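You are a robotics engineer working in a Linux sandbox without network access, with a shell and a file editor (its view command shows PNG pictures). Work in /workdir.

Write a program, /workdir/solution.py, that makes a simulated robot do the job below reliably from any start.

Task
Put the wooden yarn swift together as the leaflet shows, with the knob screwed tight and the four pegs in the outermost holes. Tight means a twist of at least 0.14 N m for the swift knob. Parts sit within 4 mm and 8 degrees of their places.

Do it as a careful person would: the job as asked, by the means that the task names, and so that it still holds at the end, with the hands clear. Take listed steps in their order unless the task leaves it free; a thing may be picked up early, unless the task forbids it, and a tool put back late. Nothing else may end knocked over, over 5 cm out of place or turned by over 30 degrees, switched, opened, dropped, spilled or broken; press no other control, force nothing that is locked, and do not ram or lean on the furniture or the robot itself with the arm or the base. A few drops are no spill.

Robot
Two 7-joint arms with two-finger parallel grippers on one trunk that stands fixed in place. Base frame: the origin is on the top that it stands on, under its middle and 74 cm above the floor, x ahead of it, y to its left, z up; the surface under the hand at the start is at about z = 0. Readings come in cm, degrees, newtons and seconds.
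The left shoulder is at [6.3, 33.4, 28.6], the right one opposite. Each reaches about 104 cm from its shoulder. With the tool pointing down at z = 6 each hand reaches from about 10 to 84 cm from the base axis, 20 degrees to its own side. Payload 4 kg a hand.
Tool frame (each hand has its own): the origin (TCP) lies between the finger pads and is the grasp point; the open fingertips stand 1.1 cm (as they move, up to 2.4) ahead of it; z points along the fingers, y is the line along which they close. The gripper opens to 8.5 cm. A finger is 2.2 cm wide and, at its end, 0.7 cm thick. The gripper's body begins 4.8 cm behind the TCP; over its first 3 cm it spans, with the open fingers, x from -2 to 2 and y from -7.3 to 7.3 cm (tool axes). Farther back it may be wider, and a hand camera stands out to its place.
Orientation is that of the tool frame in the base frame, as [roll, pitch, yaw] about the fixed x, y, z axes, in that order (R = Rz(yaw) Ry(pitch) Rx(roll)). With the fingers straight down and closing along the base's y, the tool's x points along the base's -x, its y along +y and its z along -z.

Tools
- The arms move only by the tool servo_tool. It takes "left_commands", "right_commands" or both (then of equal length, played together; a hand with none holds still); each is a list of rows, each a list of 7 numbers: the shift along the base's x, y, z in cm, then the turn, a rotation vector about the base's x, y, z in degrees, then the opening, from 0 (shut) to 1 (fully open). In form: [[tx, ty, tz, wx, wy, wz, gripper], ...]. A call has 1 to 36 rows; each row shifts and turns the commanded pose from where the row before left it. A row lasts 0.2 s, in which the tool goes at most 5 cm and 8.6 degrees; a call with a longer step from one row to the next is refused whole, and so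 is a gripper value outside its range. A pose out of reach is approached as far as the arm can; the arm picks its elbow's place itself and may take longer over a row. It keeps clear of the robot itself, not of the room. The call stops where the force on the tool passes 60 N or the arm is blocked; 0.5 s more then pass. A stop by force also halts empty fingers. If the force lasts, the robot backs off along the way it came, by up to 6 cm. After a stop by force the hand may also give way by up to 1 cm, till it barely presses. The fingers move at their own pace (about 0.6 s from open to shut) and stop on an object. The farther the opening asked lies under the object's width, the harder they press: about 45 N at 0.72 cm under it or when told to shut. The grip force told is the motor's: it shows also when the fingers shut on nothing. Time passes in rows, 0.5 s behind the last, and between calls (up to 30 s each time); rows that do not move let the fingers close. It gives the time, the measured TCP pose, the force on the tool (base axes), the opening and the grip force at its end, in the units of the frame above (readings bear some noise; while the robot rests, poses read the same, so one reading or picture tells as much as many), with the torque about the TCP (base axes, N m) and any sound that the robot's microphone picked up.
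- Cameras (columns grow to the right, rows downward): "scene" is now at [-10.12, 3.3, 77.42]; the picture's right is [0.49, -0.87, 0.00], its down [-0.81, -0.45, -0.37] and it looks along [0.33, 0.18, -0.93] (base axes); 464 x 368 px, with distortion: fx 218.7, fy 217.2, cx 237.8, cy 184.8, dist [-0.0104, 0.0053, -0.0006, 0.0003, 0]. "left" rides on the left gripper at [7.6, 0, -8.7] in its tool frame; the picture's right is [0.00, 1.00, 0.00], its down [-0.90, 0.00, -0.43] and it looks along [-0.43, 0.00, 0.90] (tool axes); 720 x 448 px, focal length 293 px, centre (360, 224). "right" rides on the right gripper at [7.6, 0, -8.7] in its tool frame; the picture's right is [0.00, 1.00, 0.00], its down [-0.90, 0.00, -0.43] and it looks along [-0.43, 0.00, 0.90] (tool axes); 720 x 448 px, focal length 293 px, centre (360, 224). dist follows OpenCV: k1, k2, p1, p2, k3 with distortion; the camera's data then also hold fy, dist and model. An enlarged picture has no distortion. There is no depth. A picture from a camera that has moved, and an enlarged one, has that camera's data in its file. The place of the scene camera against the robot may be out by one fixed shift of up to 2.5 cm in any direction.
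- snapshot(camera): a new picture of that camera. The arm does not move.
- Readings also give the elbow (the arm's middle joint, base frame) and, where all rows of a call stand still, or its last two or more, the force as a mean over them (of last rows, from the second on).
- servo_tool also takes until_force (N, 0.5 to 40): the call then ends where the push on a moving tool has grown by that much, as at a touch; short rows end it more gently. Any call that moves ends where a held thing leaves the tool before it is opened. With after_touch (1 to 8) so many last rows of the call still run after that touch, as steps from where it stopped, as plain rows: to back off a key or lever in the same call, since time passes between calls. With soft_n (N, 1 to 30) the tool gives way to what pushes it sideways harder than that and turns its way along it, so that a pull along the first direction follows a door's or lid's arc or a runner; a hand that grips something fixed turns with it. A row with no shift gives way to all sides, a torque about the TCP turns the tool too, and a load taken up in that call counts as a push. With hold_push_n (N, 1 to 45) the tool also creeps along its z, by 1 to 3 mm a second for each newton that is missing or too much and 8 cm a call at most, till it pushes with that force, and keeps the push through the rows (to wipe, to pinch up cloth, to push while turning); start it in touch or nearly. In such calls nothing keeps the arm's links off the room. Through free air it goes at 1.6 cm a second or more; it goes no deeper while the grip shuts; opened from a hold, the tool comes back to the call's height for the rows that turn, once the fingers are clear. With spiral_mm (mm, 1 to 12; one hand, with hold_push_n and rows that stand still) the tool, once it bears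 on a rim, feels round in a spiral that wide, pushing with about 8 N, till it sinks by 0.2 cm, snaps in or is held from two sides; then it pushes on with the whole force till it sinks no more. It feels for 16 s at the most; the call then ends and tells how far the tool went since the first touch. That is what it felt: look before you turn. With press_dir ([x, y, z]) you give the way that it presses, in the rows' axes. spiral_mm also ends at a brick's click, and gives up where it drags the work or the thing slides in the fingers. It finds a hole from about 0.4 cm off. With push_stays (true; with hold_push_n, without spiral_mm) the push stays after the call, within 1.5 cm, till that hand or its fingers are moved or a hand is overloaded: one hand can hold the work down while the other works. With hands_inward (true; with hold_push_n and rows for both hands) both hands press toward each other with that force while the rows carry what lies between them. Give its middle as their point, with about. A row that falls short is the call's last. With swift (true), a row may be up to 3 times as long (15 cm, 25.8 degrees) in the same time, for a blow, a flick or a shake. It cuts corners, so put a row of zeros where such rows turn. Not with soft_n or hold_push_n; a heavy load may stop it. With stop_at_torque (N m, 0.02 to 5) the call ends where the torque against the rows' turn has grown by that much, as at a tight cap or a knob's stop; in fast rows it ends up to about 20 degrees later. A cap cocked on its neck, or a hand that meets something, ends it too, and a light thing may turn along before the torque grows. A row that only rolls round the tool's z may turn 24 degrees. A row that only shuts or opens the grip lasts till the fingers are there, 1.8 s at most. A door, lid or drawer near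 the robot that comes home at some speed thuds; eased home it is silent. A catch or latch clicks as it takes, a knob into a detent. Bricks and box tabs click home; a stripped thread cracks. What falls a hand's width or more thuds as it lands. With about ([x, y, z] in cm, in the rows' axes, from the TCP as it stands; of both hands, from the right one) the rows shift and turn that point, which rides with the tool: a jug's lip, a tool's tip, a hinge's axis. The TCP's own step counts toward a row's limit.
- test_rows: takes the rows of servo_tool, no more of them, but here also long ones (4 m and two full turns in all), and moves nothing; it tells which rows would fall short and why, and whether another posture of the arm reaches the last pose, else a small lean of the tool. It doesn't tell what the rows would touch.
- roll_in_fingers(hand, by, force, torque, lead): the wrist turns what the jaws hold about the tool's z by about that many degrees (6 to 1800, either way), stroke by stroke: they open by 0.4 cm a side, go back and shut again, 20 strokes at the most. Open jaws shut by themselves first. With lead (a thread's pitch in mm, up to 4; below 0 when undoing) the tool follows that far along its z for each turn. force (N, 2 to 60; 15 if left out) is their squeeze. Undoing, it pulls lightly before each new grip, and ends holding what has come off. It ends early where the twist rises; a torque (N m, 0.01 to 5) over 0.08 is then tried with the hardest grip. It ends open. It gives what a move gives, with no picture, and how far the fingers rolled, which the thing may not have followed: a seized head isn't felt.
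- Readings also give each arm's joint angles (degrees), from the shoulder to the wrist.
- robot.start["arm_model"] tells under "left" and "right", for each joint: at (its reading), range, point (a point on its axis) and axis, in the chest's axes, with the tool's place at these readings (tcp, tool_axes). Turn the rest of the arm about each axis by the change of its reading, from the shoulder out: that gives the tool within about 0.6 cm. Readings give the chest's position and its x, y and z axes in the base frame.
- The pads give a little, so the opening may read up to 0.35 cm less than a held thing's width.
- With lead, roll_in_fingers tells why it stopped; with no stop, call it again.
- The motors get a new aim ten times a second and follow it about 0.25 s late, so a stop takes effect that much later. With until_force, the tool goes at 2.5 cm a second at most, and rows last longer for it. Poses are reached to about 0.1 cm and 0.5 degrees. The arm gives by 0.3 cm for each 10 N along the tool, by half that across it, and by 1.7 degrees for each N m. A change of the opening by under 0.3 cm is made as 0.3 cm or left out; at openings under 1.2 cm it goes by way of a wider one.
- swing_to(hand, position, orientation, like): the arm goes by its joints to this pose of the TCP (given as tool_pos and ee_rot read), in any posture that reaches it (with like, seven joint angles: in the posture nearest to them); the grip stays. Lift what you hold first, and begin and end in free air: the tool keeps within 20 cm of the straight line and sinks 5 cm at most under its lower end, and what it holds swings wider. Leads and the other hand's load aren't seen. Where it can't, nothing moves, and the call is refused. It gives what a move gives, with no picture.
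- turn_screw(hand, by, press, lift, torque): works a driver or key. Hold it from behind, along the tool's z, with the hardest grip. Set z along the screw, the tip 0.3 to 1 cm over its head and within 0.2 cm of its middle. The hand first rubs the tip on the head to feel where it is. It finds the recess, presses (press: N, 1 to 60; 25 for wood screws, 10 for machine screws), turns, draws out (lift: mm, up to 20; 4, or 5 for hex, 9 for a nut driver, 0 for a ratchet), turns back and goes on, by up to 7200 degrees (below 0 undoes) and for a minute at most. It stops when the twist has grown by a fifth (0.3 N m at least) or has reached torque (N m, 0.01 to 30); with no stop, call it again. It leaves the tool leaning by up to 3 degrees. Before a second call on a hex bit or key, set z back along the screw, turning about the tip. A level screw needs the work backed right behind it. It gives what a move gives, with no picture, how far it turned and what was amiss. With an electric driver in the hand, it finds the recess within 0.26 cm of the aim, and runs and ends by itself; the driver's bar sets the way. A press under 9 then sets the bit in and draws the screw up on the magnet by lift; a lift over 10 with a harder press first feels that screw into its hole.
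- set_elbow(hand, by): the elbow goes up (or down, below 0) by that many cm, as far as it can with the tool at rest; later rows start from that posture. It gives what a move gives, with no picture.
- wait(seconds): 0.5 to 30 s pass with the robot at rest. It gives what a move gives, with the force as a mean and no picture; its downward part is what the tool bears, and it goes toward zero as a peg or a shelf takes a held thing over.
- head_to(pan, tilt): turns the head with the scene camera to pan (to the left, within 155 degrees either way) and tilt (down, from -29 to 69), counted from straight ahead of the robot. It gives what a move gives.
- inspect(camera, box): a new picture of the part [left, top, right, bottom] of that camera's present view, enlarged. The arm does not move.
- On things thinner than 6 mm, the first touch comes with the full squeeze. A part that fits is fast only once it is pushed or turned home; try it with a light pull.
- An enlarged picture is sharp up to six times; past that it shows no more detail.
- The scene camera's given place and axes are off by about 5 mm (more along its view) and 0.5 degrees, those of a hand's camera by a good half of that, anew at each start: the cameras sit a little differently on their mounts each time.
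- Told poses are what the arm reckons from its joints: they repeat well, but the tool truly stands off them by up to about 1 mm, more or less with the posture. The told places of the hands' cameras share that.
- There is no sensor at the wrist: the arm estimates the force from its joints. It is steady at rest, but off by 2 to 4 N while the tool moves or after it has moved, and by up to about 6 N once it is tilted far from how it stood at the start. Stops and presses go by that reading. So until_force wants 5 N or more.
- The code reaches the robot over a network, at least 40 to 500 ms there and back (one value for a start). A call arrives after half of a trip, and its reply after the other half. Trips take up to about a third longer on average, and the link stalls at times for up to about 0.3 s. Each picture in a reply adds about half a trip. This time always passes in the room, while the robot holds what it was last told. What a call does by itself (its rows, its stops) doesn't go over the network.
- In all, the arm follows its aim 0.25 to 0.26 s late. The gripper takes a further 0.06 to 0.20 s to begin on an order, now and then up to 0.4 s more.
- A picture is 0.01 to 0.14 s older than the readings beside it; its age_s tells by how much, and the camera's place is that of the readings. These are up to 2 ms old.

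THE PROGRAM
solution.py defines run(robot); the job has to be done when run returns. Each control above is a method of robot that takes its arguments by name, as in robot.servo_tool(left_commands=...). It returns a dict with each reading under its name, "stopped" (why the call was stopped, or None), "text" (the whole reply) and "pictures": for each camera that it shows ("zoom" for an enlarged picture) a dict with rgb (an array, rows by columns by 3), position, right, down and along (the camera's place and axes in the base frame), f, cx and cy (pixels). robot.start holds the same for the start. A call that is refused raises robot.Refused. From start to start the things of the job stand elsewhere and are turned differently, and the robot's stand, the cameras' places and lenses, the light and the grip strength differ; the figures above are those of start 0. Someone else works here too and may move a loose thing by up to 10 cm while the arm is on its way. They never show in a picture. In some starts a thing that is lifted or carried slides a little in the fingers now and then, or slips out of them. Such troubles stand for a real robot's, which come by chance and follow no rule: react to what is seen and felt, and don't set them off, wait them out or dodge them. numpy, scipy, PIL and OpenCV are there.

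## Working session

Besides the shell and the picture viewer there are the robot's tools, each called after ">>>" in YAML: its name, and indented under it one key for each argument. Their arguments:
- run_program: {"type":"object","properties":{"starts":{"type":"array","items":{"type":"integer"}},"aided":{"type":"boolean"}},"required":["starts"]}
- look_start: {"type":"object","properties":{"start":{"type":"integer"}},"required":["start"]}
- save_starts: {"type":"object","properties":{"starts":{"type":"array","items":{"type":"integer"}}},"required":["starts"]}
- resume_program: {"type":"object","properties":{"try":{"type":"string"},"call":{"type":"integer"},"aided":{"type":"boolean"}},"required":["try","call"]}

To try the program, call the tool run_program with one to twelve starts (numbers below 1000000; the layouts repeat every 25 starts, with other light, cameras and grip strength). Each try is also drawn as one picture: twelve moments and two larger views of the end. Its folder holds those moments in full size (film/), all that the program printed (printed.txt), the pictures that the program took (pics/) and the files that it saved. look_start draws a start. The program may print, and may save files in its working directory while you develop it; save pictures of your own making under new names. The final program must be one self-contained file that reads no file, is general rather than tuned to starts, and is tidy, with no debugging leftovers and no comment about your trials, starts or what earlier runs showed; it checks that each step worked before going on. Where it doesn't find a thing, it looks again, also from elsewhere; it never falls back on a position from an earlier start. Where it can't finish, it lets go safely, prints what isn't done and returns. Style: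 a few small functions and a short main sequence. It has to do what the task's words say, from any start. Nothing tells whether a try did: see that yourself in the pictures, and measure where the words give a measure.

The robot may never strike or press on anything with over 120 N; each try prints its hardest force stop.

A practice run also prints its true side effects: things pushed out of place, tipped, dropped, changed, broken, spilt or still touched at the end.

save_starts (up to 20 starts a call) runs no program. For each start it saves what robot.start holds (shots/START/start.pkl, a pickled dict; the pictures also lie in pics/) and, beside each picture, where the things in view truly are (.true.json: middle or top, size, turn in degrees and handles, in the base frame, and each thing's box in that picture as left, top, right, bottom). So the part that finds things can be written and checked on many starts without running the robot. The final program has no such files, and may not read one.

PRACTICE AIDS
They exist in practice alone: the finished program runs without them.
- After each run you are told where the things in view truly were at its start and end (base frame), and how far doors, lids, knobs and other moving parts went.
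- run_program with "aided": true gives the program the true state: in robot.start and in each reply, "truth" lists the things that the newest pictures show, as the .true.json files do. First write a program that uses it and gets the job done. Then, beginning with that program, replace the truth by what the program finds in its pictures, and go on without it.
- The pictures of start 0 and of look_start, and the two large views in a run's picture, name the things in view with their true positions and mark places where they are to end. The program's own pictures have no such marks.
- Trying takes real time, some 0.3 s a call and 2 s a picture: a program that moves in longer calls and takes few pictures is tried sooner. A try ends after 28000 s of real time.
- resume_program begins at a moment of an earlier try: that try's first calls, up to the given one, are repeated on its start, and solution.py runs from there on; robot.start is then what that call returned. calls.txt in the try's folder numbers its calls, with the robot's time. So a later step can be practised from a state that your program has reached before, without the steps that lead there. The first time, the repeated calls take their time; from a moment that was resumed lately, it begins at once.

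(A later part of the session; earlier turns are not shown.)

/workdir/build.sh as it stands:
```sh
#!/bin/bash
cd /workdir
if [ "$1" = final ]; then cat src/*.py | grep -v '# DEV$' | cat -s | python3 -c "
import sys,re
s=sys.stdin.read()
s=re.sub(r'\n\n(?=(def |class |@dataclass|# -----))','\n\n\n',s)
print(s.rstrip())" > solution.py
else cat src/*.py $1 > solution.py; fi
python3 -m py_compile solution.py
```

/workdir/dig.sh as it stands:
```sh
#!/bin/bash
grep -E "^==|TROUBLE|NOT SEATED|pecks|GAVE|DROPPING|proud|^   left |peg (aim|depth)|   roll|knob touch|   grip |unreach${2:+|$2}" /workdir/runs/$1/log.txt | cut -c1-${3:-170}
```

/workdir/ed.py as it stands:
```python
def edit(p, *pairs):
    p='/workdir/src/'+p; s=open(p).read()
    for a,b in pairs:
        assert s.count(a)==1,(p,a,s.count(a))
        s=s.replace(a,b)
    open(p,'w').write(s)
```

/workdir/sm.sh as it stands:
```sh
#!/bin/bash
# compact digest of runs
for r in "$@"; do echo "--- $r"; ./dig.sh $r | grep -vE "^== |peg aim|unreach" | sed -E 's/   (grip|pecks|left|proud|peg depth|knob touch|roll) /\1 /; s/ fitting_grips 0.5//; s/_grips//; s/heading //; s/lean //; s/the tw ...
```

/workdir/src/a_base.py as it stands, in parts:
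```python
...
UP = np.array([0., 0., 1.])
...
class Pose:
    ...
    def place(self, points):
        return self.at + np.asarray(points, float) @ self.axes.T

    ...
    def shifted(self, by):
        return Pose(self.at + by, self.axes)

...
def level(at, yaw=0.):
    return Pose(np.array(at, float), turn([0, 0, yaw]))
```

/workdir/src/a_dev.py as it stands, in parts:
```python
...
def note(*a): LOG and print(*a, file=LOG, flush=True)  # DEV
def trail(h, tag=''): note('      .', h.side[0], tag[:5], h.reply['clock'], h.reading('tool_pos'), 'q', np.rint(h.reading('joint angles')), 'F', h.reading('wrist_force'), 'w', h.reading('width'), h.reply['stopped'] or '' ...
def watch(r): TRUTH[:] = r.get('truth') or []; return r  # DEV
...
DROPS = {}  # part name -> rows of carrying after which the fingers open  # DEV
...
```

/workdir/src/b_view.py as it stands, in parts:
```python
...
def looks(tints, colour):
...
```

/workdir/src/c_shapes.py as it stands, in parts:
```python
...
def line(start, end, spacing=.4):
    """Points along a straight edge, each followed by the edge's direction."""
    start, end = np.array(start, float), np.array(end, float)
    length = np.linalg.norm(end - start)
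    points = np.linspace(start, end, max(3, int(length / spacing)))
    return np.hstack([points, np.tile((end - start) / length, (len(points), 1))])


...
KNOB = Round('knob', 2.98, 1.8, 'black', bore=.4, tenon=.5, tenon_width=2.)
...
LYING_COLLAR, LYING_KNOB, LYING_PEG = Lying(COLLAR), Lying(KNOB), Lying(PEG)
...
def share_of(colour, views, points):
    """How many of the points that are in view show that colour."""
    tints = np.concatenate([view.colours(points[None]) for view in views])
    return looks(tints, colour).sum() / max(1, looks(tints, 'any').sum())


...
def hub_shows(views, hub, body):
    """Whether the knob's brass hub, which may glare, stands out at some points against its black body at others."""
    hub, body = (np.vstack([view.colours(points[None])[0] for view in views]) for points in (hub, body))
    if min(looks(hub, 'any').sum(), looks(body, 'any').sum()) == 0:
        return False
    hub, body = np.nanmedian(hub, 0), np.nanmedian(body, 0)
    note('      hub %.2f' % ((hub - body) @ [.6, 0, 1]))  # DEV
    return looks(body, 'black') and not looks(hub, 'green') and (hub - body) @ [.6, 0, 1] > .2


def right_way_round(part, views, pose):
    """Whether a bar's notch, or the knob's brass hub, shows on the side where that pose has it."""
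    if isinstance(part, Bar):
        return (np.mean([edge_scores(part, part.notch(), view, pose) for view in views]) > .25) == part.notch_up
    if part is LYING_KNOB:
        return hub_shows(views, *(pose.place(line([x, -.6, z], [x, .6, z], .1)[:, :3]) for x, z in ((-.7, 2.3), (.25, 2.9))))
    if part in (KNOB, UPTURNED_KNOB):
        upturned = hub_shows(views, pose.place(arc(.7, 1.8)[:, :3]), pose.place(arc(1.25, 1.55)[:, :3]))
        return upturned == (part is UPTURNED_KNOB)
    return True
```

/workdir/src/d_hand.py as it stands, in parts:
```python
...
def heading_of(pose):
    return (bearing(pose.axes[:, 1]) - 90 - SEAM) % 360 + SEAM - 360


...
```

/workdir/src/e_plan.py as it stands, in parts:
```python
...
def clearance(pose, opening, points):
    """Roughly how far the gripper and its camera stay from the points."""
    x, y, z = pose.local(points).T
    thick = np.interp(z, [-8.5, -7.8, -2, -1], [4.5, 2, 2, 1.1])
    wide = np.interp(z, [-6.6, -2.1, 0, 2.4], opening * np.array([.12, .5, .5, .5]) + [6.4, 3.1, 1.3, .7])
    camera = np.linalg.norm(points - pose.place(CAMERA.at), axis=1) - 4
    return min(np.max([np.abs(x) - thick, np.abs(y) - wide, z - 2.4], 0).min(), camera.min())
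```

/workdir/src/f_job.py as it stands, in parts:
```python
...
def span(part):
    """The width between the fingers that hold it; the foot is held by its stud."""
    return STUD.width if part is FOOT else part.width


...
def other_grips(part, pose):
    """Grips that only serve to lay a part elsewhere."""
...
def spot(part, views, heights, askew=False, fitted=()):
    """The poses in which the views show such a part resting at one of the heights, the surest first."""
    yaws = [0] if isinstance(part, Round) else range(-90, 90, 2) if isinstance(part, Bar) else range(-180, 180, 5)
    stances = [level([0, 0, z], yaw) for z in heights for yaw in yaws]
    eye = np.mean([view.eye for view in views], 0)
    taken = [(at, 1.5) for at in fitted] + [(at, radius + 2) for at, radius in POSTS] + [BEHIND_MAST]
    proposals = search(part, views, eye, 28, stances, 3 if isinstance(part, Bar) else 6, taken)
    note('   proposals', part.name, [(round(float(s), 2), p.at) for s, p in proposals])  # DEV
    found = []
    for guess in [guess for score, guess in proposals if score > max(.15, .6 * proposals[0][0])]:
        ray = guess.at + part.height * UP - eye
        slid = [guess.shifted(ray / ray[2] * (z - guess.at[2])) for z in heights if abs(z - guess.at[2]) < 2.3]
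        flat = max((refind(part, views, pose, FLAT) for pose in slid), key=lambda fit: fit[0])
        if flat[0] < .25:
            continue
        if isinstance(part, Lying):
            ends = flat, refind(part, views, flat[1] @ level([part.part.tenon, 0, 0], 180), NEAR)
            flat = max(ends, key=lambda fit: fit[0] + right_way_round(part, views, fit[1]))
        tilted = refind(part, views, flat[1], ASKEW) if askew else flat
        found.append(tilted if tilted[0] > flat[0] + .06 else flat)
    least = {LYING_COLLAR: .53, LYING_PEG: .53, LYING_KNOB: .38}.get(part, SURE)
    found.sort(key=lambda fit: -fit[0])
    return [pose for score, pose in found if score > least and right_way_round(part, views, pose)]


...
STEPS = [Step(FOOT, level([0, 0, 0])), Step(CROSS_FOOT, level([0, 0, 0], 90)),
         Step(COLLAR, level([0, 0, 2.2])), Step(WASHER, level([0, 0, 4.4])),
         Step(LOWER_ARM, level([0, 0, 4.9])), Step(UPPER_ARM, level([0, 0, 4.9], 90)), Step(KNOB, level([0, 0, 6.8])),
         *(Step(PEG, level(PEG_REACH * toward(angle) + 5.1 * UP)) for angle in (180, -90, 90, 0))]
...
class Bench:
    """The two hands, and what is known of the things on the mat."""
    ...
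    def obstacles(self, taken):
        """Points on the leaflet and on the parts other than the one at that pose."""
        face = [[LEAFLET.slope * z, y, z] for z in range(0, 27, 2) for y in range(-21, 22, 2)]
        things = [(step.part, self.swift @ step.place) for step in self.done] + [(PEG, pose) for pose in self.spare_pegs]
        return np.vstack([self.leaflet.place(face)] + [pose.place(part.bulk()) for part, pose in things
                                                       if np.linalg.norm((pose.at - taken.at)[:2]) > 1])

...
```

```bash
cd /workdir; python3 - <<'E'
from ed import edit
edit('c_shapes.py',("    return looks(body, 'black') and not looks(hub, 'green') and (hub - body) @ [.6, 0, 1] > .2","    return not looks(hub, 'green') and (hub - body) @ [.6, 0, 1] > .2"),
("""        return hub_shows(views, *(pose.place(line([x, -.6, z], [x, .6, z], .1)[:, :3]) for x, z in ((-.7, 2.3), (.25, 2.9))))
""","""        hub, body = (pose.place(line([x, -.6, z], [x, .6, z], .1)[:, :3]) for x, z in ((-.7, 2.3), (.25, 2.9)))
        return hub_shows(views, hub, body) and share_of('black', views, body) > .5
"""))
edit('f_job.py',("least = {LYING_COLLAR: .53,","least = {KNOB: .52, LYING_COLLAR: .53,"))
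E
python3 e.py; cat > e.py <<'E'
from dev import *
import re,types
class R: 
    start={f'{s}_{k}':v for s in('left','right') for k,v in(('tool_pos',[27,-26,22]),('ee_rot',[180,0,180]))}
b=Bench(R()); b.leaflet=level([42,15,0],5); b.swift=b.site=level([18,15.5,0],-90)
for nd,part,pose in ((6,KNOB,level([22.4,10.9,0])),(6,KNOB,level([23.5,10,0])),(10,LYING_PEG,level([22.5,.4,0],90)),(10,LYING_PEG,level([22.5,.4,0],-90)),(10,LYING_PEG,level([22.5,.4,0],60)),(10,LYING_PEG,level([27.5,10.6,0],160))):
    b.done=STEPS[:nd]; pts=b.obstacles(pose); out=[]
    for p,g in other_grips(part,pose):
        c=min(clearance(g.shifted(z*UP),span(part)+.8,pts) for z in (0,2,4,6)); c0=min(clearance(g.shifted(-z*g.axes[:,2]),span(part)+.8,pts) for z in (0,2,4,6))
        out.append((round(c,1),round(c0,1),round(heading_of(g)),round(180-g.tilt)))
    print(part.name,pose.at,pose.yaw,[tuple(map(float,o)) for o in sorted(out)[::-1][:2]],[tuple(map(float,o)) for o in sorted(out,key=lambda o:-o[1])[:2]])
E
python3 e.py; grep "refind fallen peg \[22" runs/043_start208/log.txt | tail -2 | cut -c1-140
```

```text
041_start110 ...
042_start110 ..........
043_start200 ....
043_start201 ....
043_start202 .................
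043_start203 ....
043_start204 ....
043_start205 
043_start206 ...... u180#82(0.55 got True) ............... k90#297(0.47 got True)  k90#301(0.46 got True) 
043_start207 ....
043_start208 ....
043_start209 ...........................................................
043_start210 ............
043_start212 
0.6932976578117116 [17.39 15.44  5.09] -86.2083135446604 9.558000533501508
knob [22.4 10.9  0. ] 0.0 [(-0.3, -0.3, -50.0, 55.0), (-0.4, -0.4, -50.0, 37.0)] [(-0.3, -0.3, -50.0, 55.0), (-0.4, -0.4, -50.0, 37.0)]
knob [23.5 10.   0. ] 0.0 [(0.5, 0.5, -50.0, 55.0), (0.4, 0.4, -50.0, 37.0)] [(0.5, 0.5, -50.0, 55.0), (0.4, 0.4, -50.0, 37.0)]
fallen peg [22.5  0.4  0. ] 89.99999999999999 [(-0.8, 0.8, -90.0, 55.0), (-1.6, -1.5, 90.0, 20.0)] [(-0.8, 0.8, -90.0, 55.0), (-1.7, -0.6, -90.0, 55.0)]
fallen peg [22.5  0.4  0. ] -89.99999999999999 [(-0.5, 1.1, -90.0, 55.0), (-1.6, -0.6, -90.0, 35.0)] [(-0.5, 1.1, -90.0, 55.0), (-1.6, -0.6, -90.0, 35.0)]
fallen peg [22.5  0.4  0. ] 59.99999999999999 [(0.6, 0.6, 60.0, 35.0), (-0.0, -0.0, 60.0, 20.0)] [(0.6, 0.6, 60.0, 35.0), (-0.0, -0.0, 60.0, 20.0)]
fallen peg [27.5 10.6  0. ] 160.0 [(-0.5, -0.5, -20.0, 35.0), (-0.7, -0.7, -20.0, 20.0)] [(-0.5, -0.5, -20.0, 35.0), (-0.7, -0.7, -20.0, 20.0)]
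   refind fallen peg [22.78 48.04  1.  ] yaw -89.0 tilt 0.0 0.18 [-0.04 -0.02 -0.  ] | true [18.4, 33.3, 10.1] yaw 175.0 tilt 0 z [5.1, 15.2
   refind fallen peg [22.59 47.36  2.1 ] yaw -89.1 tilt 0.0 0.18 [-0.06  0.14  0.  ] | true [18.4, 33.3, 10.1] yaw 175.0 tilt 0 z [5.1, 15.2
```

```bash
cd /workdir; ./build.sh; free -m | head -2
```

```text
               total        used        free      shared  buff/cache   available
Mem:            3984         402        3373          13         456        3581
```

>>> run_program:
  starts: [300,301,302,303,304,305,306,307,308,309,310,312]

```text
start 300: the program ran to its end; ended at 809 s after 431 calls; force stops 0; side effects: none; picture: runs/045_start300/film.png
truly, at the start (base frame, cm): swift foot middle [15.5, 13.8, 3.9], turned -85.0 degrees; cross foot middle [19.3, 45.9, 1.9], turned -3.0 degrees; swift arm middle [19.7, 52.9, 1.7], turned -3.0 degrees; swift arm middle [20.1, 59.5, 1.7], turned -3.0 degrees; wooden collar middle [6.4, -12.1, 3.2], turned -91.0 degrees; nylon washer middle [7.2, -20.2, 3.2], turned -91.0 degrees; yarn peg middle [18.9, -12.4, 5.6], turned -91.0 degrees; yarn peg middle [24.4, -12.5, 5.6], turned -91.0 degrees; yarn peg middle [18.7, -20.4, 5.6], turned -91.0 degrees; yarn peg middle [24.2, -20.5, 5.6], turned -91.0 degrees; swift knob middle [12.9, -12.8, 3.0], turned -91.0 degrees; yarn swift leaflet middle [50.1, 13.5, 13.3], turned -83.0 degrees; peg rack board middle [14.8, -16.3, 1.5], turned -91.0 degrees; yellow t-shirt middle [52.1, -42.2, -0.1], its own corners (two of the hem, then the upper outer ends) [[29.0, -25.8, 0.2], [29.0, -59.2, 0.2], [63.4, -60.4, -8.7], [63.6, -17.3, 0.3]], the middle of its top edge [72.4, -42.5, 0.2], 100% lying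 open
truly, at the end (base frame, cm): swift foot middle [17.6, 15.4, 3.9], turned -94.0 degrees; cross foot middle [17.6, 15.4, 1.1], turned -4.0 degrees; swift arm middle [17.6, 15.4, 5.8], turned -95.0 degrees; swift arm middle [17.6, 15.4, 5.8], turned -6.0 degrees; yarn peg middle [35.5, 13.7, 10.1], turned -82.0 degrees; yarn peg middle [16.1, -2.5, 10.1], turned -106.0 degrees; yarn peg middle [19.1, 33.4, 10.1], turned -171.0 degrees; yarn peg middle [-0.3, 17.2, 10.1], turned -119.0 degrees; swift knob middle [17.6, 15.4, 7.7], turned -61.0 degrees; long parts board middle [19.7, 52.5, 0.4], turned -93.0 degrees; peg rack board middle [14.8, -16.3, 1.5], turned -91.0 degrees; yellow t-shirt middle [52.1, -42.2, -0.1], its own corners (two of the hem, then the upper outer ends) [[29.0, -25.8, 0.2], [29.0, -59.2, 0.2], [63.4, -60.4, -8.7], [63.6, -17.3, 0.3]], the middle of its top edge [72.4, -42.5, 0.2], 100% lying open
The swift is together.

start 301: the program ran to its end; ended at 859 s after 421 calls; force stops 0; side effects: none; picture: runs/045_start301/film.png
truly, at the start (base frame, cm): 
truly, at the end (base frame, cm): swift foot middle [17.9, 15.3, 3.9], turned -90.0 degrees; cross foot middle [17.9, 15.3, 1.1], turned -1.0 degrees; swift arm middle [17.9, 15.3, 5.8], turned -92.0 degrees; swift arm middle [17.9, 15.3, 5.8], turned -2.0 degrees; yarn peg middle [18.4, 33.2, 10.1], turned -171.0 degrees; yarn peg middle [35.9, 14.8, 10.1], turned -127.0 degrees; yarn peg middle [-0.1, 15.9, 10.1], turned -86.0 degrees; yarn peg middle [17.4, -2.7, 10.1], turned -103.0 degrees; swift knob middle [17.9, 15.3, 7.7], turned -78.0 degrees; long parts board middle [18.3, 52.2, 0.4], turned -89.0 degrees; peg rack board middle [16.9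, -15.5, 1.5], turned -82.0 degrees; yellow t-shirt middle [52.1, -42.2, -0.1], its own corners (two of the hem, then the upper outer ends) [[29.0, -25.8, 0.2], [29.0, -59.2, 0.2], [63.4, -60.4, -8.7], [63.6, -17.3, 0.3]], the middle of its top edge [72.4, -42.5, 0.2], 100% lying open
The swift is together.

start 302: the program ran to its end; ended at 930 s after 454 calls; force stops 0; side effects: none; picture: runs/045_start302/film.png
truly, at the start (base frame, cm): swift foot middle [17.0, 16.9, 3.9], turned -84.0 degrees; cross foot middle [19.3, 46.3, 1.9], turned -4.0 degrees; swift arm middle [19.8, 53.3, 1.7], turned -4.0 degrees; swift arm middle [20.2, 59.9, 1.7], turned -4.0 degrees; wooden collar middle [7.6, -12.9, 3.2], turned -87.0 degrees; nylon washer middle [9.0, -20.8, 3.2], turned -87.0 degrees; yarn peg middle [20.1, -12.3, 5.6], turned -87.0 degrees; yarn peg middle [25.6, -12.1, 5.6], turned -87.0 degrees; yarn peg middle [20.5, -20.3, 5.6], turned -87.0 degrees; yarn peg middle [26.0, -20.1, 5.6], turned -87.0 degrees; swift knob middle [14.2, -13.1, 3.0], turned -87.0 degrees; yarn swift leaflet middle [51.9, 18.3, 13.3], turned -85.0 degrees; peg rack board middle [16.3, -16.5, 1.5], turned -87.0 degrees; yellow t-shirt middle [52.1, -42.2, -0.1], its own corners (two of the hem, then the upper outer ends) [[28.9, -25.9, 0.2], [28.9, -59.2, 0.2], [63.3, -60.4, -8.7], [63.6, -17.3, 0.3]], the middle of its top edge [72.4, -42.5, 0.2], 100% lying open
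truly, at the end (base frame, cm): swift foot middle [17.9, 15.5, 3.9], turned -93.0 degrees; cross foot middle [17.9, 15.5, 1.1], turned -3.0 degrees; swift arm middle [17.9, 15.5, 5.8], turned -94.0 degrees; swift arm middle [17.9, 15.5, 5.8], turned -4.0 degrees; yarn peg middle [16.6, -2.5, 10.1], turned -108.0 degrees; yarn peg middle [35.8, 14.2, 10.1], turned -110.0 degrees; yarn peg middle [0.0, 16.9, 10.1], turned -113.0 degrees; yarn peg middle [19.2, 33.5, 10.1], turned 161.0 degrees; swift knob middle [17.9, 15.5, 7.7], turned -56.0 degrees; long parts board middle [19.7, 52.9, 0.4], turned -94.0 degrees; peg rack board middle [16.3, -16.5, 1.5], turned -87.0 degrees; yellow t-shirt middle [52.1, -42.2, -0.1], its own corners (two of the hem, then the upper outer ends) [[28.9, -25.9, 0.2], [28.9, -59.2, 0.2], [63.3, -60.4, -8.7], [63.6, -17.3, 0.3]], the middle of its top edge [72.4, -42.5, 0.2], 100% lying open
The swift is together.

start 303: the program ran to its end; ended at 865 s after 442 calls; force stops 0; side effects: none; picture: runs/045_start303/film.png
truly, at the start (base frame, cm): swift foot middle [16.0, 13.0, 3.9], turned -92.0 degrees; cross foot middle [21.2, 45.7, 1.9], turned 11.0 degrees; swift arm middle [19.9, 52.6, 1.7], turned 11.0 degrees; swift arm middle [18.7, 59.1, 1.7], turned 11.0 degrees; wooden collar middle [6.3, -13.9, 3.2], turned -86.0 degrees; nylon washer middle [7.9, -21.8, 3.2], turned -86.0 degrees; yarn peg middle [18.8, -12.9, 5.6], turned -86.0 degrees; yarn peg middle [24.3, -12.5, 5.6], turned -86.0 degrees; yarn peg middle [19.4, -20.9, 5.6], turned -86.0 degrees; yarn peg middle [24.9, -20.5, 5.6], turned -86.0 degrees; swift knob middle [12.8, -13.9, 3.0], turned -86.0 degrees; yarn swift leaflet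 middle [52.6, 15.0, 13.3], turned -85.0 degrees; peg rack board middle [15.1, -17.2, 1.5], turned -86.0 degrees; yellow t-shirt middle [52.1, -42.2, -0.1], its own corners (two of the hem, then the upper outer ends) [[28.9, -25.9, 0.2], [28.9, -59.2, 0.2], [63.3, -60.4, -8.7], [63.6, -17.3, 0.3]], the middle of its top edge [72.4, -42.5, 0.2], 100% lying open
truly, at the end (base frame, cm): swift foot middle [17.9, 15.6, 3.9], turned -90.0 degrees; cross foot middle [17.9, 15.6, 1.1], turned -1.0 degrees; swift arm middle [17.9, 15.6, 5.8], turned -91.0 degrees; swift arm middle [17.9, 15.6, 5.8], turned -1.0 degrees; yarn peg middle [18.1, 33.6, 10.1], turned -174.0 degrees; yarn peg middle [-0.1, 15.9, 10.1], turned -101.0 degrees; yarn peg middle [17.7, -2.5, 10.1], turned -101.0 degrees; yarn peg middle [35.9, 15.2, 10.1], turned -106.0 degrees; swift knob middle [17.9, 15.6, 7.7], turned -52.0 degrees; long parts board middle [20.0, 52.2, 0.4], turned -79.0 degrees; peg rack board middle [15.1, -17.2, 1.5], turned -86.0 degrees; yellow t-shirt middle [52.1, -42.2, -0.1], its own corners (two of the hem, then the upper outer ends) [[28.9, -25.9, 0.2], [28.9, -59.2, 0.2], [63.3, -60.4, -8.7], [63.6, -17.3, 0.3]], the middle of its top edge [72.4, -42.5, 0.2], 100% lying open
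The swift is together.

start 304: the program ran to its end; ended at 832 s after 413 calls; force stops 0; side effects: none; picture: runs/045_start304/film.png
truly, at the start (base frame, cm): swift foot middle [15.6, 14.3, 3.9], turned -82.0 degrees; cross foot middle [18.1, 44.8, 1.9], turned 5.0 degrees; swift arm middle [17.4, 51.7, 1.7], turned 5.0 degrees; swift arm middle [16.9, 58.3, 1.7], turned 5.0 degrees; wooden collar middle [8.6, -10.6, 3.2], turned -87.0 degrees; nylon washer middle [10.0, -18.5, 3.2], turned -87.0 degrees; yarn peg middle [21.1, -9.9, 5.6], turned -87.0 degrees; yarn peg middle [26.6, -9.6, 5.6], turned -87.0 degrees; yarn peg middle [21.5, -17.9, 5.6], turned -87.0 degrees; yarn peg middle [27.0, -17.6, 5.6], turned -87.0 degrees; swift knob middle [15.1, -10.7, 3.0], turned -87.0 degrees; yarn swift leaflet middle [49.5, 15.7, 13.3], turned -95.0 degrees; long parts board middle [17.5, 51.3, 0.4], turned -85.0 degrees; peg rack board middle [17.3, -14.1, 1.5], turned -87.0 degrees
truly, at the end (base frame, cm): swift foot middle [17.9, 15.5, 3.9], turned -89.0 degrees; cross foot middle [17.8, 15.5, 1.1], turned 0.0 degrees; swift arm middle [17.9, 15.6, 5.8], turned -90.0 degrees; swift arm middle [17.9, 15.6, 5.8], turned -1.0 degrees; yarn peg middle [17.8, -2.4, 10.1], turned -102.0 degrees; yarn peg middle [35.9, 15.3, 10.1], turned -76.0 degrees; yarn peg middle [18.1, 33.6, 10.1], turned 168.0 degrees; yarn peg middle [-0.1, 15.8, 10.1], turned -109.0 degrees; swift knob middle [17.9, 15.5, 7.7], turned -53.0 degrees; long parts board middle [17.5, 51.3, 0.4], turned -85.0 degrees; peg rack board middle [17.3, -14.1, 1.5], turned -87.0 degrees; yellow t-shirt middle [52.1, -42.2, -0.1], its own corners (two of the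 hem, then the upper outer ends) [[28.9, -25.9, 0.2], [28.9, -59.2, 0.2], [63.3, -60.4, -8.7], [63.6, -17.3, 0.3]], the middle of its top edge [72.4, -42.5, 0.2], 100% lying open
The swift is together.

start 305: the program ran to its end; ended at 897 s after 494 calls; force stops 0; side effects: none; picture: runs/045_start305/film.png
truly, at the start (base frame, cm): swift foot middle [16.9, 14.0, 3.9], turned -73.0 degrees; cross foot middle [19.4, 46.1, 1.9], turned -3.0 degrees; swift arm middle [19.8, 53.1, 1.7], turned -3.0 degrees; swift arm middle [20.2, 59.6, 1.7], turned -3.0 degrees; wooden collar middle [5.8, -13.1, 3.2], turned -82.0 degrees; nylon washer middle [7.9, -20.8, 3.2], turned -82.0 degrees; yarn peg middle [18.1, -11.2, 5.6], turned -82.0 degrees; yarn peg middle [23.6, -10.4, 5.6], turned -82.0 degrees; yarn peg middle [19.3, -19.2, 5.6], turned -82.0 degrees; yarn peg middle [24.7, -18.4, 5.6], turned -82.0 degrees; swift knob middle [12.3, -12.6, 3.0], turned -82.0 degrees; long parts board middle [19.7, 52.7, 0.4], turned -93.0 degrees; yarn swift leaflet middle [50.1, 17.7, 13.3], turned -88.0 degrees; peg rack board middle [14.7, -15.8, 1.5], turned -82.0 degrees; yellow t-shirt middle [52.1, -42.2, -0.1], its own corners (two of the hem, then the upper outer ends) [[28.9, -25.9, 0.2], [28.9, -59.2, 0.2], [63.3, -60.4, -8.7], [63.6, -17.3, 0.3]], the middle of its top edge [72.4, -42.5, 0.2], 100% lying open
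truly, at the end (base frame, cm): swift foot middle [17.8, 15.7, 3.9], turned -91.0 degrees; cross foot middle [17.8, 15.7, 1.1], turned -1.0 degrees; swift arm middle [17.9, 15.7, 5.8], turned -91.0 degrees; swift arm middle [17.9, 15.7, 5.8], turned -1.0 degrees; yarn peg middle [17.7, -2.3, 10.1], turned -175.0 degrees; yarn peg middle [18.1, 33.7, 10.1], turned 174.0 degrees; yarn peg middle [35.8, 15.3, 10.1], turned -114.0 degrees; yarn peg middle [-0.2, 16.1, 10.1], turned -100.0 degrees; swift knob middle [17.8, 15.7, 7.7], turned -55.0 degrees; long parts board middle [19.7, 52.7, 0.4], turned -93.0 degrees; peg rack board middle [14.8, -15.8, 1.5], turned -82.0 degrees; yellow t-shirt middle [52.1, -42.2, -0.1], its own corners (two of the hem, then the upper outer ends) [[28.9, -25.9, 0.2], [28.9, -59.2, 0.2], [63.3, -60.4, -8.7], [63.6, -17.3, 0.3]], the middle of its top edge [72.4, -42.5, 0.2], 100% lying open
peg: right hand: the peg slipped out
The swift is together.

start 306: the program ran to its end; ended at 838 s after 440 calls; force stops 0; side effects: none; picture: runs/045_start306/film.png
truly, at the start (base frame, cm): swift foot middle [16.3, 18.5, 3.9], turned -91.0 degrees; cross foot middle [18.5, 44.5, 1.9], turned 5.0 degrees; swift arm middle [17.8, 51.5, 1.7], turned 5.0 degrees; swift arm middle [17.2, 58.1, 1.7], turned 5.0 degrees; wooden collar middle [7.9, -11.8, 3.2], turned -95.0 degrees; nylon washer middle [8.3, -19.8, 3.2], turned -95.0 degrees; yarn peg middle [20.4, -12.8, 5.6], turned -95.0 degrees; yarn peg middle [25.9, -13.3, 5.6], turned -95.0 degrees; yarn peg middle [19.7, -20.8, 5.6], turned -95.0 degrees; yarn peg middle [25.2, -21.2, 5.6], turned -95.0 degrees; swift knob middle [14.4, -12.8, 3.0],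 turned -95.0 degrees; yarn swift leaflet middle [53.2, 14.4, 13.3], turned -94.0 degrees; peg rack board middle [16.1, -16.5, 1.5], turned -95.0 degrees; long parts board middle [17.8, 51.1, 0.4], turned -85.0 degrees
truly, at the end (base frame, cm): swift foot middle [17.7, 15.3, 3.9], turned -92.0 degrees; cross foot middle [17.7, 15.3, 1.1], turned -2.0 degrees; swift arm middle [17.7, 15.3, 5.8], turned -91.0 degrees; swift arm middle [17.7, 15.3, 5.8], turned -1.0 degrees; yarn peg middle [17.4, -2.7, 10.1], turned -102.0 degrees; yarn peg middle [35.7, 14.9, 10.1], turned -105.0 degrees; yarn peg middle [18.0, 33.3, 10.1], turned 174.0 degrees; yarn peg middle [-0.3, 15.6, 10.1], turned -106.0 degrees; swift knob middle [17.7, 15.3, 7.7], turned -63.0 degrees; long parts board middle [17.8, 51.1, 0.4], turned -85.0 degrees; peg rack board middle [16.1, -16.5, 1.5], turned -95.0 degrees; yellow t-shirt middle [52.1, -42.2, -0.1], its own corners (two of the hem, then the upper outer ends) [[29.0, -25.8, 0.2], [29.0, -59.2, 0.2], [63.4, -60.4, -8.7], [63.6, -17.3, 0.3]], the middle of its top edge [72.4, -42.5, 0.2], 100% lying open
The swift is together.

start 307: the program ran to its end; ended at 901 s after 431 calls; force stops 0; side effects: none; picture: runs/045_start307/film.png
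truly, at the start (base frame, cm): swift foot middle [16.7, 15.1, 3.9], turned -80.0 degrees; cross foot middle [19.2, 42.0, 1.9], turned -1.0 degrees; swift arm middle [19.3, 49.0, 1.7], turned -1.0 degrees; swift arm middle [19.4, 55.6, 1.7], turned -1.0 degrees; wooden collar middle [6.5, -10.2, 3.2], turned -94.0 degrees; nylon washer middle [6.9, -18.3, 3.2], turned -94.0 degrees; yarn peg middle [19.0, -11.1, 5.6], turned -94.0 degrees; yarn peg middle [24.4, -11.5, 5.6], turned -94.0 degrees; yarn peg middle [18.4, -19.1, 5.6], turned -94.0 degrees; yarn peg middle [23.9, -19.4, 5.6], turned -94.0 degrees; swift knob middle [12.9, -11.2, 3.0], turned -94.0 degrees; yarn swift leaflet middle [48.9, 13.4, 13.3], turned -106.0 degrees; peg rack board middle [14.7, -14.8, 1.5], turned -94.0 degrees; long parts board middle [19.3, 48.6, 0.4], turned -91.0 degrees
truly, at the end (base frame, cm): swift foot middle [17.6, 15.7, 3.9], turned -94.0 degrees; cross foot middle [17.6, 15.7, 1.1], turned -4.0 degrees; swift arm middle [17.6, 15.8, 5.8], turned -96.0 degrees; swift arm middle [17.6, 15.8, 5.8], turned -6.0 degrees; yarn peg middle [35.5, 14.0, 10.1], turned -79.0 degrees; yarn peg middle [15.8, -2.1, 10.1], turned -108.0 degrees; yarn peg middle [-0.4, 17.6, 10.1], turned -122.0 degrees; yarn peg middle [19.4, 33.8, 10.1], turned 161.0 degrees; swift knob middle [17.6, 15.7, 7.7], turned -169.0 degrees; long parts board middle [19.3, 48.6, 0.4], turned -91.0 degrees; peg rack board middle [14.6, -14.7, 1.5], turned -94.0 degrees; yellow t-shirt middle [52.1, -42.2, -0.1], its own corners (two of the hem, then the upper outer ends) [[28.9, -25.9, 0.2], [28.9, -59.2, 0.2], [63.3, -60.4, -8.7], [63.6, -17.3, 0.3]], the middle of its top edge [72.4, -42.5, 0.2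], 100% lying open
The swift is together.

start 308: the program ran to its end; ended at 800 s after 442 calls; force stops 0; side effects: none; picture: runs/045_start308/film.png
truly, at the start (base frame, cm): swift foot middle [16.4, 13.1, 3.9], turned -94.0 degrees; cross foot middle [19.9, 46.3, 1.9], turned 1.0 degrees; swift arm middle [19.7, 53.3, 1.7], turned 1.0 degrees; swift arm middle [19.6, 59.9, 1.7], turned 1.0 degrees; wooden collar middle [6.1, -14.5, 3.2], turned -80.0 degrees; nylon washer middle [8.5, -22.3, 3.2], turned -80.0 degrees; yarn peg middle [18.4, -12.4, 5.6], turned -80.0 degrees; yarn peg middle [23.8, -11.5, 5.6], turned -80.0 degrees; yarn peg middle [19.8, -20.3, 5.6], turned -80.0 degrees; yarn peg middle [25.2, -19.3, 5.6], turned -80.0 degrees; swift knob middle [12.6, -13.9, 3.0], turned -80.0 degrees; yarn swift leaflet middle [51.4, 18.9, 13.3], turned -81.0 degrees; long parts board middle [19.7, 52.9, 0.4], turned -89.0 degrees; peg rack board middle [15.2, -17.0, 1.5], turned -80.0 degrees; yellow t-shirt middle [52.1, -42.2, -0.1], its own corners (two of the hem, then the upper outer ends) [[29.0, -25.8, 0.2], [29.0, -59.2, 0.2], [63.4, -60.4, -8.7], [63.6, -17.3, 0.3]], the middle of its top edge [72.4, -42.5, 0.2], 100% lying open
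truly, at the end (base frame, cm): swift foot middle [17.7, 15.3, 3.9], turned -92.0 degrees; cross foot middle [17.7, 15.3, 1.1], turned -3.0 degrees; swift arm middle [17.7, 15.4, 5.8], turned -93.0 degrees; swift arm middle [17.7, 15.4, 5.8], turned -4.0 degrees; yarn peg middle [18.8, 33.4, 10.1], turned -167.0 degrees; yarn peg middle [16.6, -2.6, 10.1], turned -108.0 degrees; yarn peg middle [35.7, 14.1, 10.1], turned -94.0 degrees; yarn peg middle [-0.3, 16.6, 10.1], turned -104.0 degrees; swift knob middle [17.7, 15.3, 7.7], turned -47.0 degrees; long parts board middle [19.7, 52.9, 0.4], turned -89.0 degrees; peg rack board middle [15.1, -17.0, 1.5], turned -80.0 degrees; yellow t-shirt middle [52.1, -42.2, -0.1], its own corners (two of the hem, then the upper outer ends) [[29.0, -25.8, 0.2], [29.0, -59.2, 0.2], [63.4, -60.4, -8.7], [63.6, -17.3, 0.3]], the middle of its top edge [72.4, -42.5, 0.2], 100% lying open
The swift is together.

start 309: the program ran to its end; ended at 780 s after 401 calls; force stops 0; side effects: none; picture: runs/045_start309/film.png
truly, at the start (base frame, cm): swift foot middle [15.9, 17.9, 3.9], turned -93.0 degrees; cross foot middle [19.6, 43.4, 1.9], turned 2.0 degrees; swift arm middle [19.3, 50.4, 1.7], turned 2.0 degrees; swift arm middle [19.1, 57.0, 1.7], turned 2.0 degrees; wooden collar middle [9.0, -9.6, 3.2], turned -95.0 degrees; nylon washer middle [9.3, -17.7, 3.2], turned -95.0 degrees; yarn peg middle [21.5, -10.7, 5.6], turned -95.0 degrees; yarn peg middle [26.9, -11.2, 5.6], turned -95.0 degrees; yarn peg middle [20.8, -18.7, 5.6], turned -95.0 degrees; yarn peg middle [26.2, -19.1, 5.6], turned -95.0 degrees; swift knob middle [15.4, -10.7, 3.0], turned -95.0 degrees; yarn swift leaflet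 middle [53.6, 13.4, 13.3], turned -79.0 degrees; peg rack board middle [17.1, -14.3, 1.5], turned -95.0 degrees; long parts board middle [19.4, 50.0, 0.4], turned -88.0 degrees
truly, at the end (base frame, cm): swift foot middle [17.8, 15.4, 3.9], turned -93.0 degrees; cross foot middle [17.7, 15.5, 1.1], turned -4.0 degrees; swift arm middle [17.8, 15.5, 5.8], turned -94.0 degrees; swift arm middle [17.8, 15.5, 5.8], turned -4.0 degrees; wooden collar middle [17.8, 15.4, 3.3], turned -143.0 degrees; yarn peg middle [16.6, -2.5, 10.1], turned -110.0 degrees; yarn peg middle [35.7, 14.3, 10.1], turned -107.0 degrees; yarn peg middle [-0.1, 16.7, 10.1], turned -122.0 degrees; yarn peg middle [19.0, 33.4, 10.1], turned 165.0 degrees; swift knob middle [17.8, 15.4, 7.7], turned -63.0 degrees; long parts board middle [19.4, 50.0, 0.4], turned -88.0 degrees; peg rack board middle [17.2, -14.4, 1.5], turned -95.0 degrees; yellow t-shirt middle [52.1, -42.2, -0.1], its own corners (two of the hem, then the upper outer ends) [[28.9, -25.9, 0.2], [28.9, -59.2, 0.2], [63.3, -60.4, -8.7], [63.6, -17.3, 0.3]], the middle of its top edge [72.4, -42.5, 0.2], 100% lying open
The swift is together.

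start 310: the program ran to its end; ended at 917 s after 509 calls; force stops 0; side effects: none; picture: runs/045_start310/film.png
truly, at the start (base frame, cm): swift foot middle [15.4, 16.2, 3.9], turned -86.0 degrees; cross foot middle [18.7, 43.9, 1.9], turned 1.0 degrees; swift arm middle [18.6, 50.9, 1.7], turned 1.0 degrees; swift arm middle [18.6, 57.5, 1.7], turned 1.0 degrees; wooden collar middle [7.5, -10.9, 3.2], turned -91.0 degrees; nylon washer middle [8.3, -18.9, 3.2], turned -91.0 degrees; yarn peg middle [20.0, -11.1, 5.6], turned -91.0 degrees; yarn peg middle [25.5, -11.2, 5.6], turned -91.0 degrees; yarn peg middle [19.8, -19.1, 5.6], turned -91.0 degrees; yarn peg middle [25.3, -19.2, 5.6], turned -91.0 degrees; swift knob middle [14.0, -11.5, 3.0], turned -91.0 degrees; yarn swift leaflet middle [48.6, 16.8, 13.3], turned -85.0 degrees; long parts board middle [18.7, 50.5, 0.4], turned -89.0 degrees; peg rack board middle [15.9, -15.0, 1.5], turned -91.0 degrees; yellow t-shirt middle [52.1, -42.2, -0.1], its own corners (two of the hem, then the upper outer ends) [[29.0, -25.8, 0.2], [29.0, -59.2, 0.2], [63.4, -60.4, -8.7], [63.6, -17.3, 0.3]], the middle of its top edge [72.4, -42.5, 0.2], 100% lying open
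truly, at the end (base frame, cm): swift foot middle [17.8, 15.4, 3.9], turned -92.0 degrees; cross foot middle [17.8, 15.5, 1.1], turned -3.0 degrees; swift arm middle [17.8, 15.4, 5.8], turned -92.0 degrees; swift arm middle [17.8, 15.5, 5.8], turned -2.0 degrees; yarn peg middle [17.3, -2.6, 10.1], turned 105.0 degrees; yarn peg middle [-0.2, 16.0, 10.1], turned -107.0 degrees; yarn peg middle [35.7, 15.0, 10.1], turned -107.0 degrees; yarn peg middle [18.4, 33.4, 10.1], turned 164.0 degrees; swift knob middle [17.8, 15.4, 7.7], turned -58.0 degrees; long parts board middle [18.7, 50.5, 0.4], turned -89.0 degrees; peg rack board middle [15.9, -15.0, 1.5], turned -91.0 degrees; yellow t-shirt middle [52.1, -42.2, -0.1], its own corners (two of the hem, then the upper outer ends) [[29.0, -25.8, 0.2], [29.0, -59.2, 0.2], [63.4, -60.4, -8.7], [63.6, -17.3, 0.3]], the middle of its top edge [72.4, -42.5, 0.2], 100% lying open
peg: right hand: the peg slipped out
The swift is together.

start 312: the program ran to its end; ended at 886 s after 403 calls; force stops 0; side effects: none; picture: runs/045_start312/film.png
truly, at the start (base frame, cm): swift foot middle [16.3, 14.7, 3.9], turned -92.0 degrees; cross foot middle [19.2, 44.0, 1.9], turned 2.0 degrees; swift arm middle [18.9, 51.0, 1.7], turned 2.0 degrees; swift arm middle [18.7, 57.6, 1.7], turned 2.0 degrees; wooden collar middle [10.3, -8.3, 3.2], turned -103.0 degrees; nylon washer middle [9.5, -16.3, 3.2], turned -103.0 degrees; yarn peg middle [22.5, -11.1, 5.6], turned -103.0 degrees; yarn peg middle [27.8, -12.3, 5.6], turned -103.0 degrees; yarn peg middle [20.7, -18.9, 5.6], turned -103.0 degrees; yarn peg middle [26.0, -20.1, 5.6], turned -103.0 degrees; swift knob middle [16.5, -10.2,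 3.0], turned -103.0 degrees; yarn swift leaflet middle [52.7, 13.7, 13.3], turned -77.0 degrees; long parts board middle [19.0, 50.6, 0.4], turned -88.0 degrees; yellow t-shirt middle [52.1, -42.2, -0.1], its own corners (two of the hem, then the upper outer ends) [[28.9, -25.9, 0.2], [28.9, -59.2, 0.2], [63.3, -60.4, -8.7], [63.6, -17.3, 0.3]], the middle of its top edge [72.4, -42.5, 0.2], 100% lying open
truly, at the end (base frame, cm): swift foot middle [18.0, 14.9, 3.9], turned -94.0 degrees; cross foot middle [18.0, 14.9, 1.1], turned -4.0 degrees; swift arm middle [18.0, 14.9, 5.8], turned -94.0 degrees; swift arm middle [18.0, 14.9, 5.8], turned -4.0 degrees; yarn peg middle [16.7, -3.1, 10.1], turned -118.0 degrees; yarn peg middle [35.9, 13.6, 10.1], turned -118.0 degrees; yarn peg middle [0.0, 16.2, 10.1], turned -124.0 degrees; yarn peg middle [19.3, 32.8, 10.1], turned 153.0 degrees; swift knob middle [18.0, 14.9, 7.7], turned -88.0 degrees; long parts board middle [19.0, 50.6, 0.4], turned -88.0 degrees; peg rack board middle [17.7, -14.1, 1.5], turned -103.0 degrees; yellow t-shirt middle [52.1, -42.2, -0.1], its own corners (two of the hem, then the upper outer ends) [[28.9, -25.9, 0.2], [28.9, -59.2, 0.2], [63.3, -60.4, -8.7], [63.6, -17.3, 0.3]], the middle of its top edge [72.4, -42.5, 0.2], 100% lying open
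The swift is together.
```

```bash
cd /workdir; ./sm.sh $(cd runs; ls -d 045*) | sed -E 's/\| (swift foot|cross foot|collar|washer|lower arm|upper arm|knob|peg) /|/g; s/ +/ /g' | cut -c1-420
```

```text
--- 045_start300
|45 0 p0.01 |-3 22 k1 l-0.05 p0.08 |45 37 k0 l-0.02 p0.11 |60 37 k2 l-0.10 p0.14 |-3 22 k0 l-0.04 p-0.02 |-3 22 k0 l-0.04 p0.02 |10 15 other 0.5 |10 0 t 7.61 roll 363.0 OK p-0.07 |30 22 d 4.37 p-0.05 |45 22 d 4.23 p-0.06 |30 22 d 4.28 p-0.10 |45 22 d 4.33 p-0.07 p-0.03 p-0.00 p-0.06 
--- 045_start301
|45 0 p0.01 |1 22 k1 l-0.10 p0.07 |60 37 k0 l0.08 p0.10 |60 37 k1 l-0.03 p0.03 |1 22 k0 l-0.06 p-0.03 |1 22 k0 l-0.05 p0.11 |10 15 other 0.5 |10 0 t 7.71 roll 383.0 OK p0.25 |30 22 d 4.41 p0.02 |30 22 d 4.28 p0.03 |45 22 d 4.35 p0.04 |45 22 d 4.33 p-0.00 p0.04 p0.01 p0.03 
--- 045_start302
|45 0 p0.01 |-4 22 k0 l-0.05 p0.06 |45 37 k4 l-0.05 p0.11 |60 37 k4 l-0.08 p-0.02 |-4 22 k0 l-0.04 p-0.02 |-4 22 k2 l-0.13 p0.07 |10 15 other 0.5 |10 0 t 7.86 t 7.87 t 7.86 t 7.87 t 7.64 roll 391.0 OK p-0.05 |45 22 d 4.23 p-0.14 |45 22 d 4.33 p-0.09 |45 22 d 4.31 p0.03 |45 22 d 4.31 p-0.01 p-0.06 p0.01 p-0.03 
--- 045_start303
|45 0 p0.01 |11 22 k2 l-0.06 p0.11 |60 37 k2 l0.07 p0.18 |60 37 k0 l-0.04 p0.19 |11 22 k0 l-0.00 p-0.02 |11 22 k4 l-0.10 p0.24 |10 15 other 0.5 |10 0 t 7.65 roll 363.0 OK p-0.12 |30 22 d 4.29 p0.02 |45 22 d 4.30 p-0.10 |45 22 d 4.35 p-0.03 |45 22 d 4.32 p-0.01 p0.09 p0.02 p0.04 
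--- 045_start304
|45 0 p-0.00 |5 22 k0 l-0.02 p0.19 |60 37 k4 l0.02 p0.06 |60 37 k4 l-0.11 p-0.00 |5 22 k0 l0.01 p0.06 |5 22 k0 l-0.00 p0.21 |10 0 t 7.54 roll 373.0 OK p0.01 |45 22 d 4.20 p-0.09 |45 22 d 4.32 p-0.17 |45 22 d 4.36 p-0.11 |45 22 d 4.19 p-0.10 p-0.05 p-0.22 p-0.18 
--- 045_start305
|45 0 p0.01 |-3 22 k2 l-0.05 p0.12 |60 37 k7 l0.05 p-0.19 |60 37 k4 l-0.10 p0.03 |-3 22 k1 l-0.02 p-0.04 |-3 22 k0 l-0.11 p0.11 |10 15 other 0.5 |10 0 t 7.62 roll 373.0 OK p-0.21 |30 22 TROUBLE right hand: the peg slipped out NOT SEATED |45 22 d 4.36 p0.04 |45 22 d 4.33 p-0.04 |45 22 d 4.32 p0.18 | fallen peg -53 50 d 4.34 p-0.07 p-0.01 p-0.10 p0.07 
--- 045_start306
|45 0 p0.01 |5 22 k1 l-0.09 p0.13 |45 37 k0 l0.12 p0.32 |45 37 k6 l0.02 p0.23 |5 22 k0 l-0.03 p0.06 |5 22 k0 l-0.03 p0.26 |10 15 other 0.5 |10 0 t 7.65 roll 373.0 OK p-0.11 |30 22 d 4.35 p-0.02 |45 22 d 4.33 p0.06 |45 22 d 4.39 p0.02 |45 22 d 4.34 p-0.03 p0.11 p0.15 p0.01 
--- 045_start307
|45 0 p0.01 |-1 22 k0 l-0.08 p0.03 |45 37 k2 l0.08 p-0.01 |45 37 k5 l0.02 p-0.06 |-1 22 k1 l-0.04 p-0.04 |-1 22 k0 l-0.04 p0.13 |10 15 other 0.5 |55 0 t 7.66 roll 370.0 OK p0.10 |45 22 d 4.19 p0.00 |45 22 d 4.32 p-0.00 |30 22 d 4.30 p0.03 |45 22 d 4.25 p-0.01 p-0.02 p-0.02 p0.07 
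--- 045_start308
|45 0 p0.01 |1 22 k1 l-0.07 p0.08 |60 37 k2 l0.06 p0.16 |60 37 k2 l-0.01 p0.18 |1 22 k3 l-0.01 p-0.00 |1 22 k0 l-0.03 p0.02 |10 15 other 0.5 |10 0 t 7.59 roll 190.0 OK p-0.20 |30 22 d 4.30 p0.03 |45 22 d 4.34 p0.03 |45 22 d 4.36 p-0.02 |45 22 d 4.33 p-0.05 p-0.06 p0.04 p-0.04 
--- 045_start309
|45 0 p0.01 |2 22 k0 l-0.01 p0.10 |45 37 k0 l0.09 p-0.06 |45 37 k0 l-0.03 p-0.02 |2 22 k0 l-0.03 p-0.01 |2 22 k2 l-0.06 p0.34 |10 0 t 7.62 roll 383.0 OK p0.09 |45 22 d 4.19 p-0.02 |45 22 d 4.18 p0.03 |45 22 d 4.36 p-0.01 |45 22 d 4.22 p-0.07 p0.00 p-0.05 p0.08 
--- 045_start310
|45 0 p0.01 |1 22 k3 l-0.04 p0.01 |45 37 k1 l-0.03 p0.04 |60 37 k0 l-0.04 p-0.02 |1 22 k0 l-0.01 p-0.07 |1 22 k0 l-0.09 p0.15 |10 15 other 0.5 |10 0 t 7.61 roll 363.0 OK p0.09 |45 22 d 4.19 p-0.05 |30 22 TROUBLE right hand: the peg slipped out NOT SEATED |45 22 d 4.32 p0.07 |45 22 d 4.39 p-0.11 | fallen peg -15 0 other 0.5 | fallen peg -75 50 d 4.25 p0.00 p0.10 p-0.02 p0.03 
--- 045_start312
|45 0 p0.00 |2 22 k1 l-0.02 p0.08 |45 37 k1 l0.08 p0.09 |45 37 k0 l-0.09 p0.02 |2 22 k0 l-0.00 p0.01 |2 22 k1 l-0.08 p0.09 |25 0 t 7.61 roll 373.0 OK p0.06 |45 22 d 4.32 p-0.06 |45 22 d 4.32 p-0.05 |45 22 d 4.33 p-0.09 |45 22 d 4.35 p-0.10 p-0.05 p-0.04 p-0.06 
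```

View /workdir/runs/045_start305/film.png

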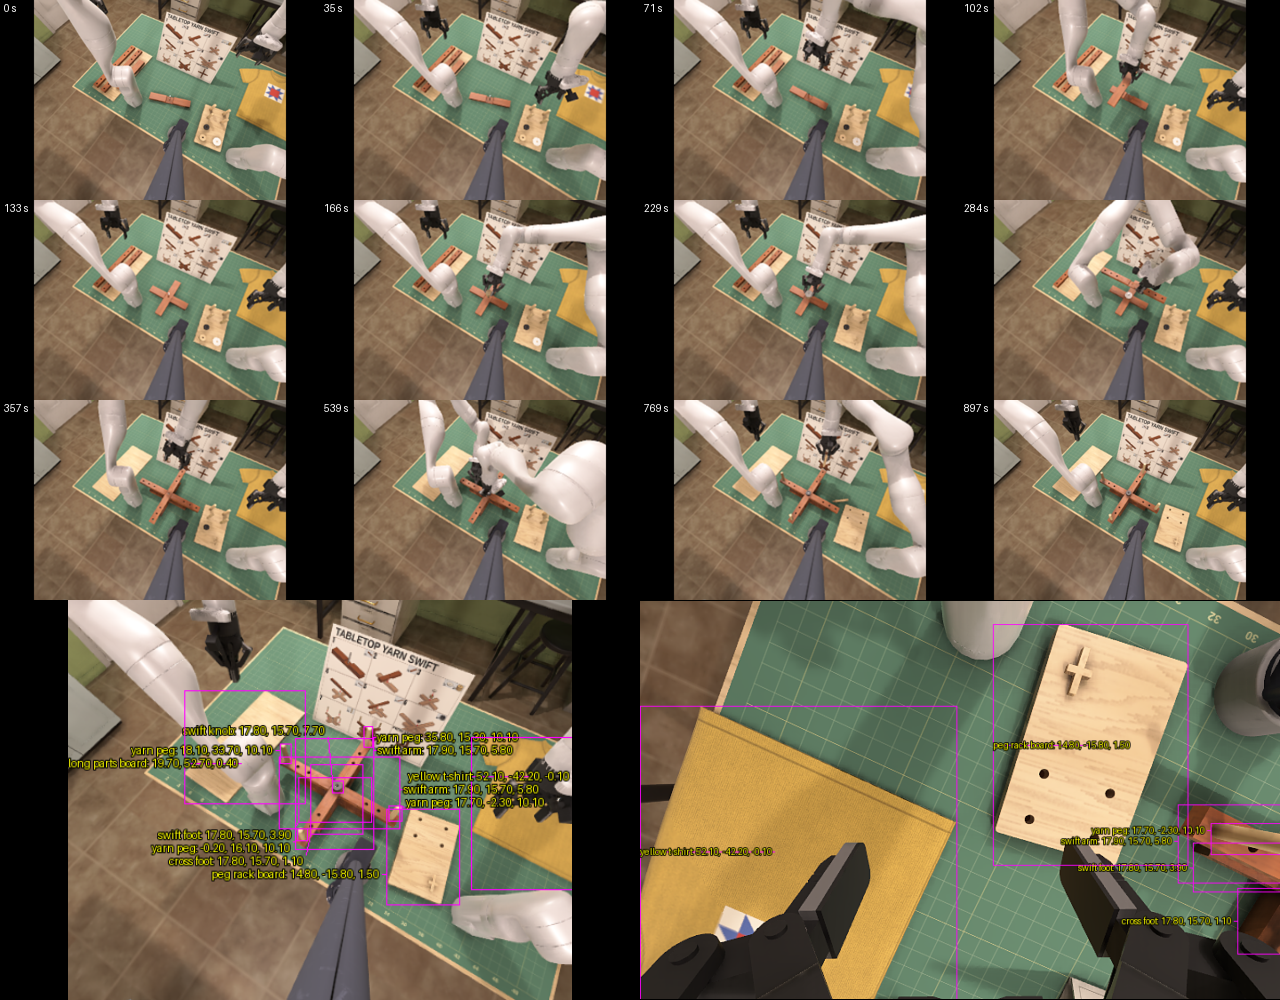

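```bash
cd /workdir; cat > stress.py <<'E'
plain_run = run
def run(robot):
    global TRIES
    TRIES = 4
    rng = np.random.default_rng(int(robot.start['pictures']['scene']['rgb'].sum()))
    skip = int(rng.integers(4))
    name = ['cross foot', 'lower arm', 'upper arm', 'upper arm', 'washer', 'washer', 'knob', 'collar'][rng.integers(8)]
    DROPS[name] = [int(rng.integers(4, 9 if name in ('collar', 'washer') else 12 if name == 'knob' else 14))]
    note('DROPS', DROPS, skip)
    plain = Bench.insert_peg
    count = [0]
    def insert(self, step, seen):
        if count[0] == skip: DROPS['peg'] = [int(rng.integers(7, 15))]
        count[0] += 1
        return plain(self, step, seen)
    Bench.insert_peg = insert
    plain_run(robot)
E
./build.sh stress.py
```

```text
(no output)
```

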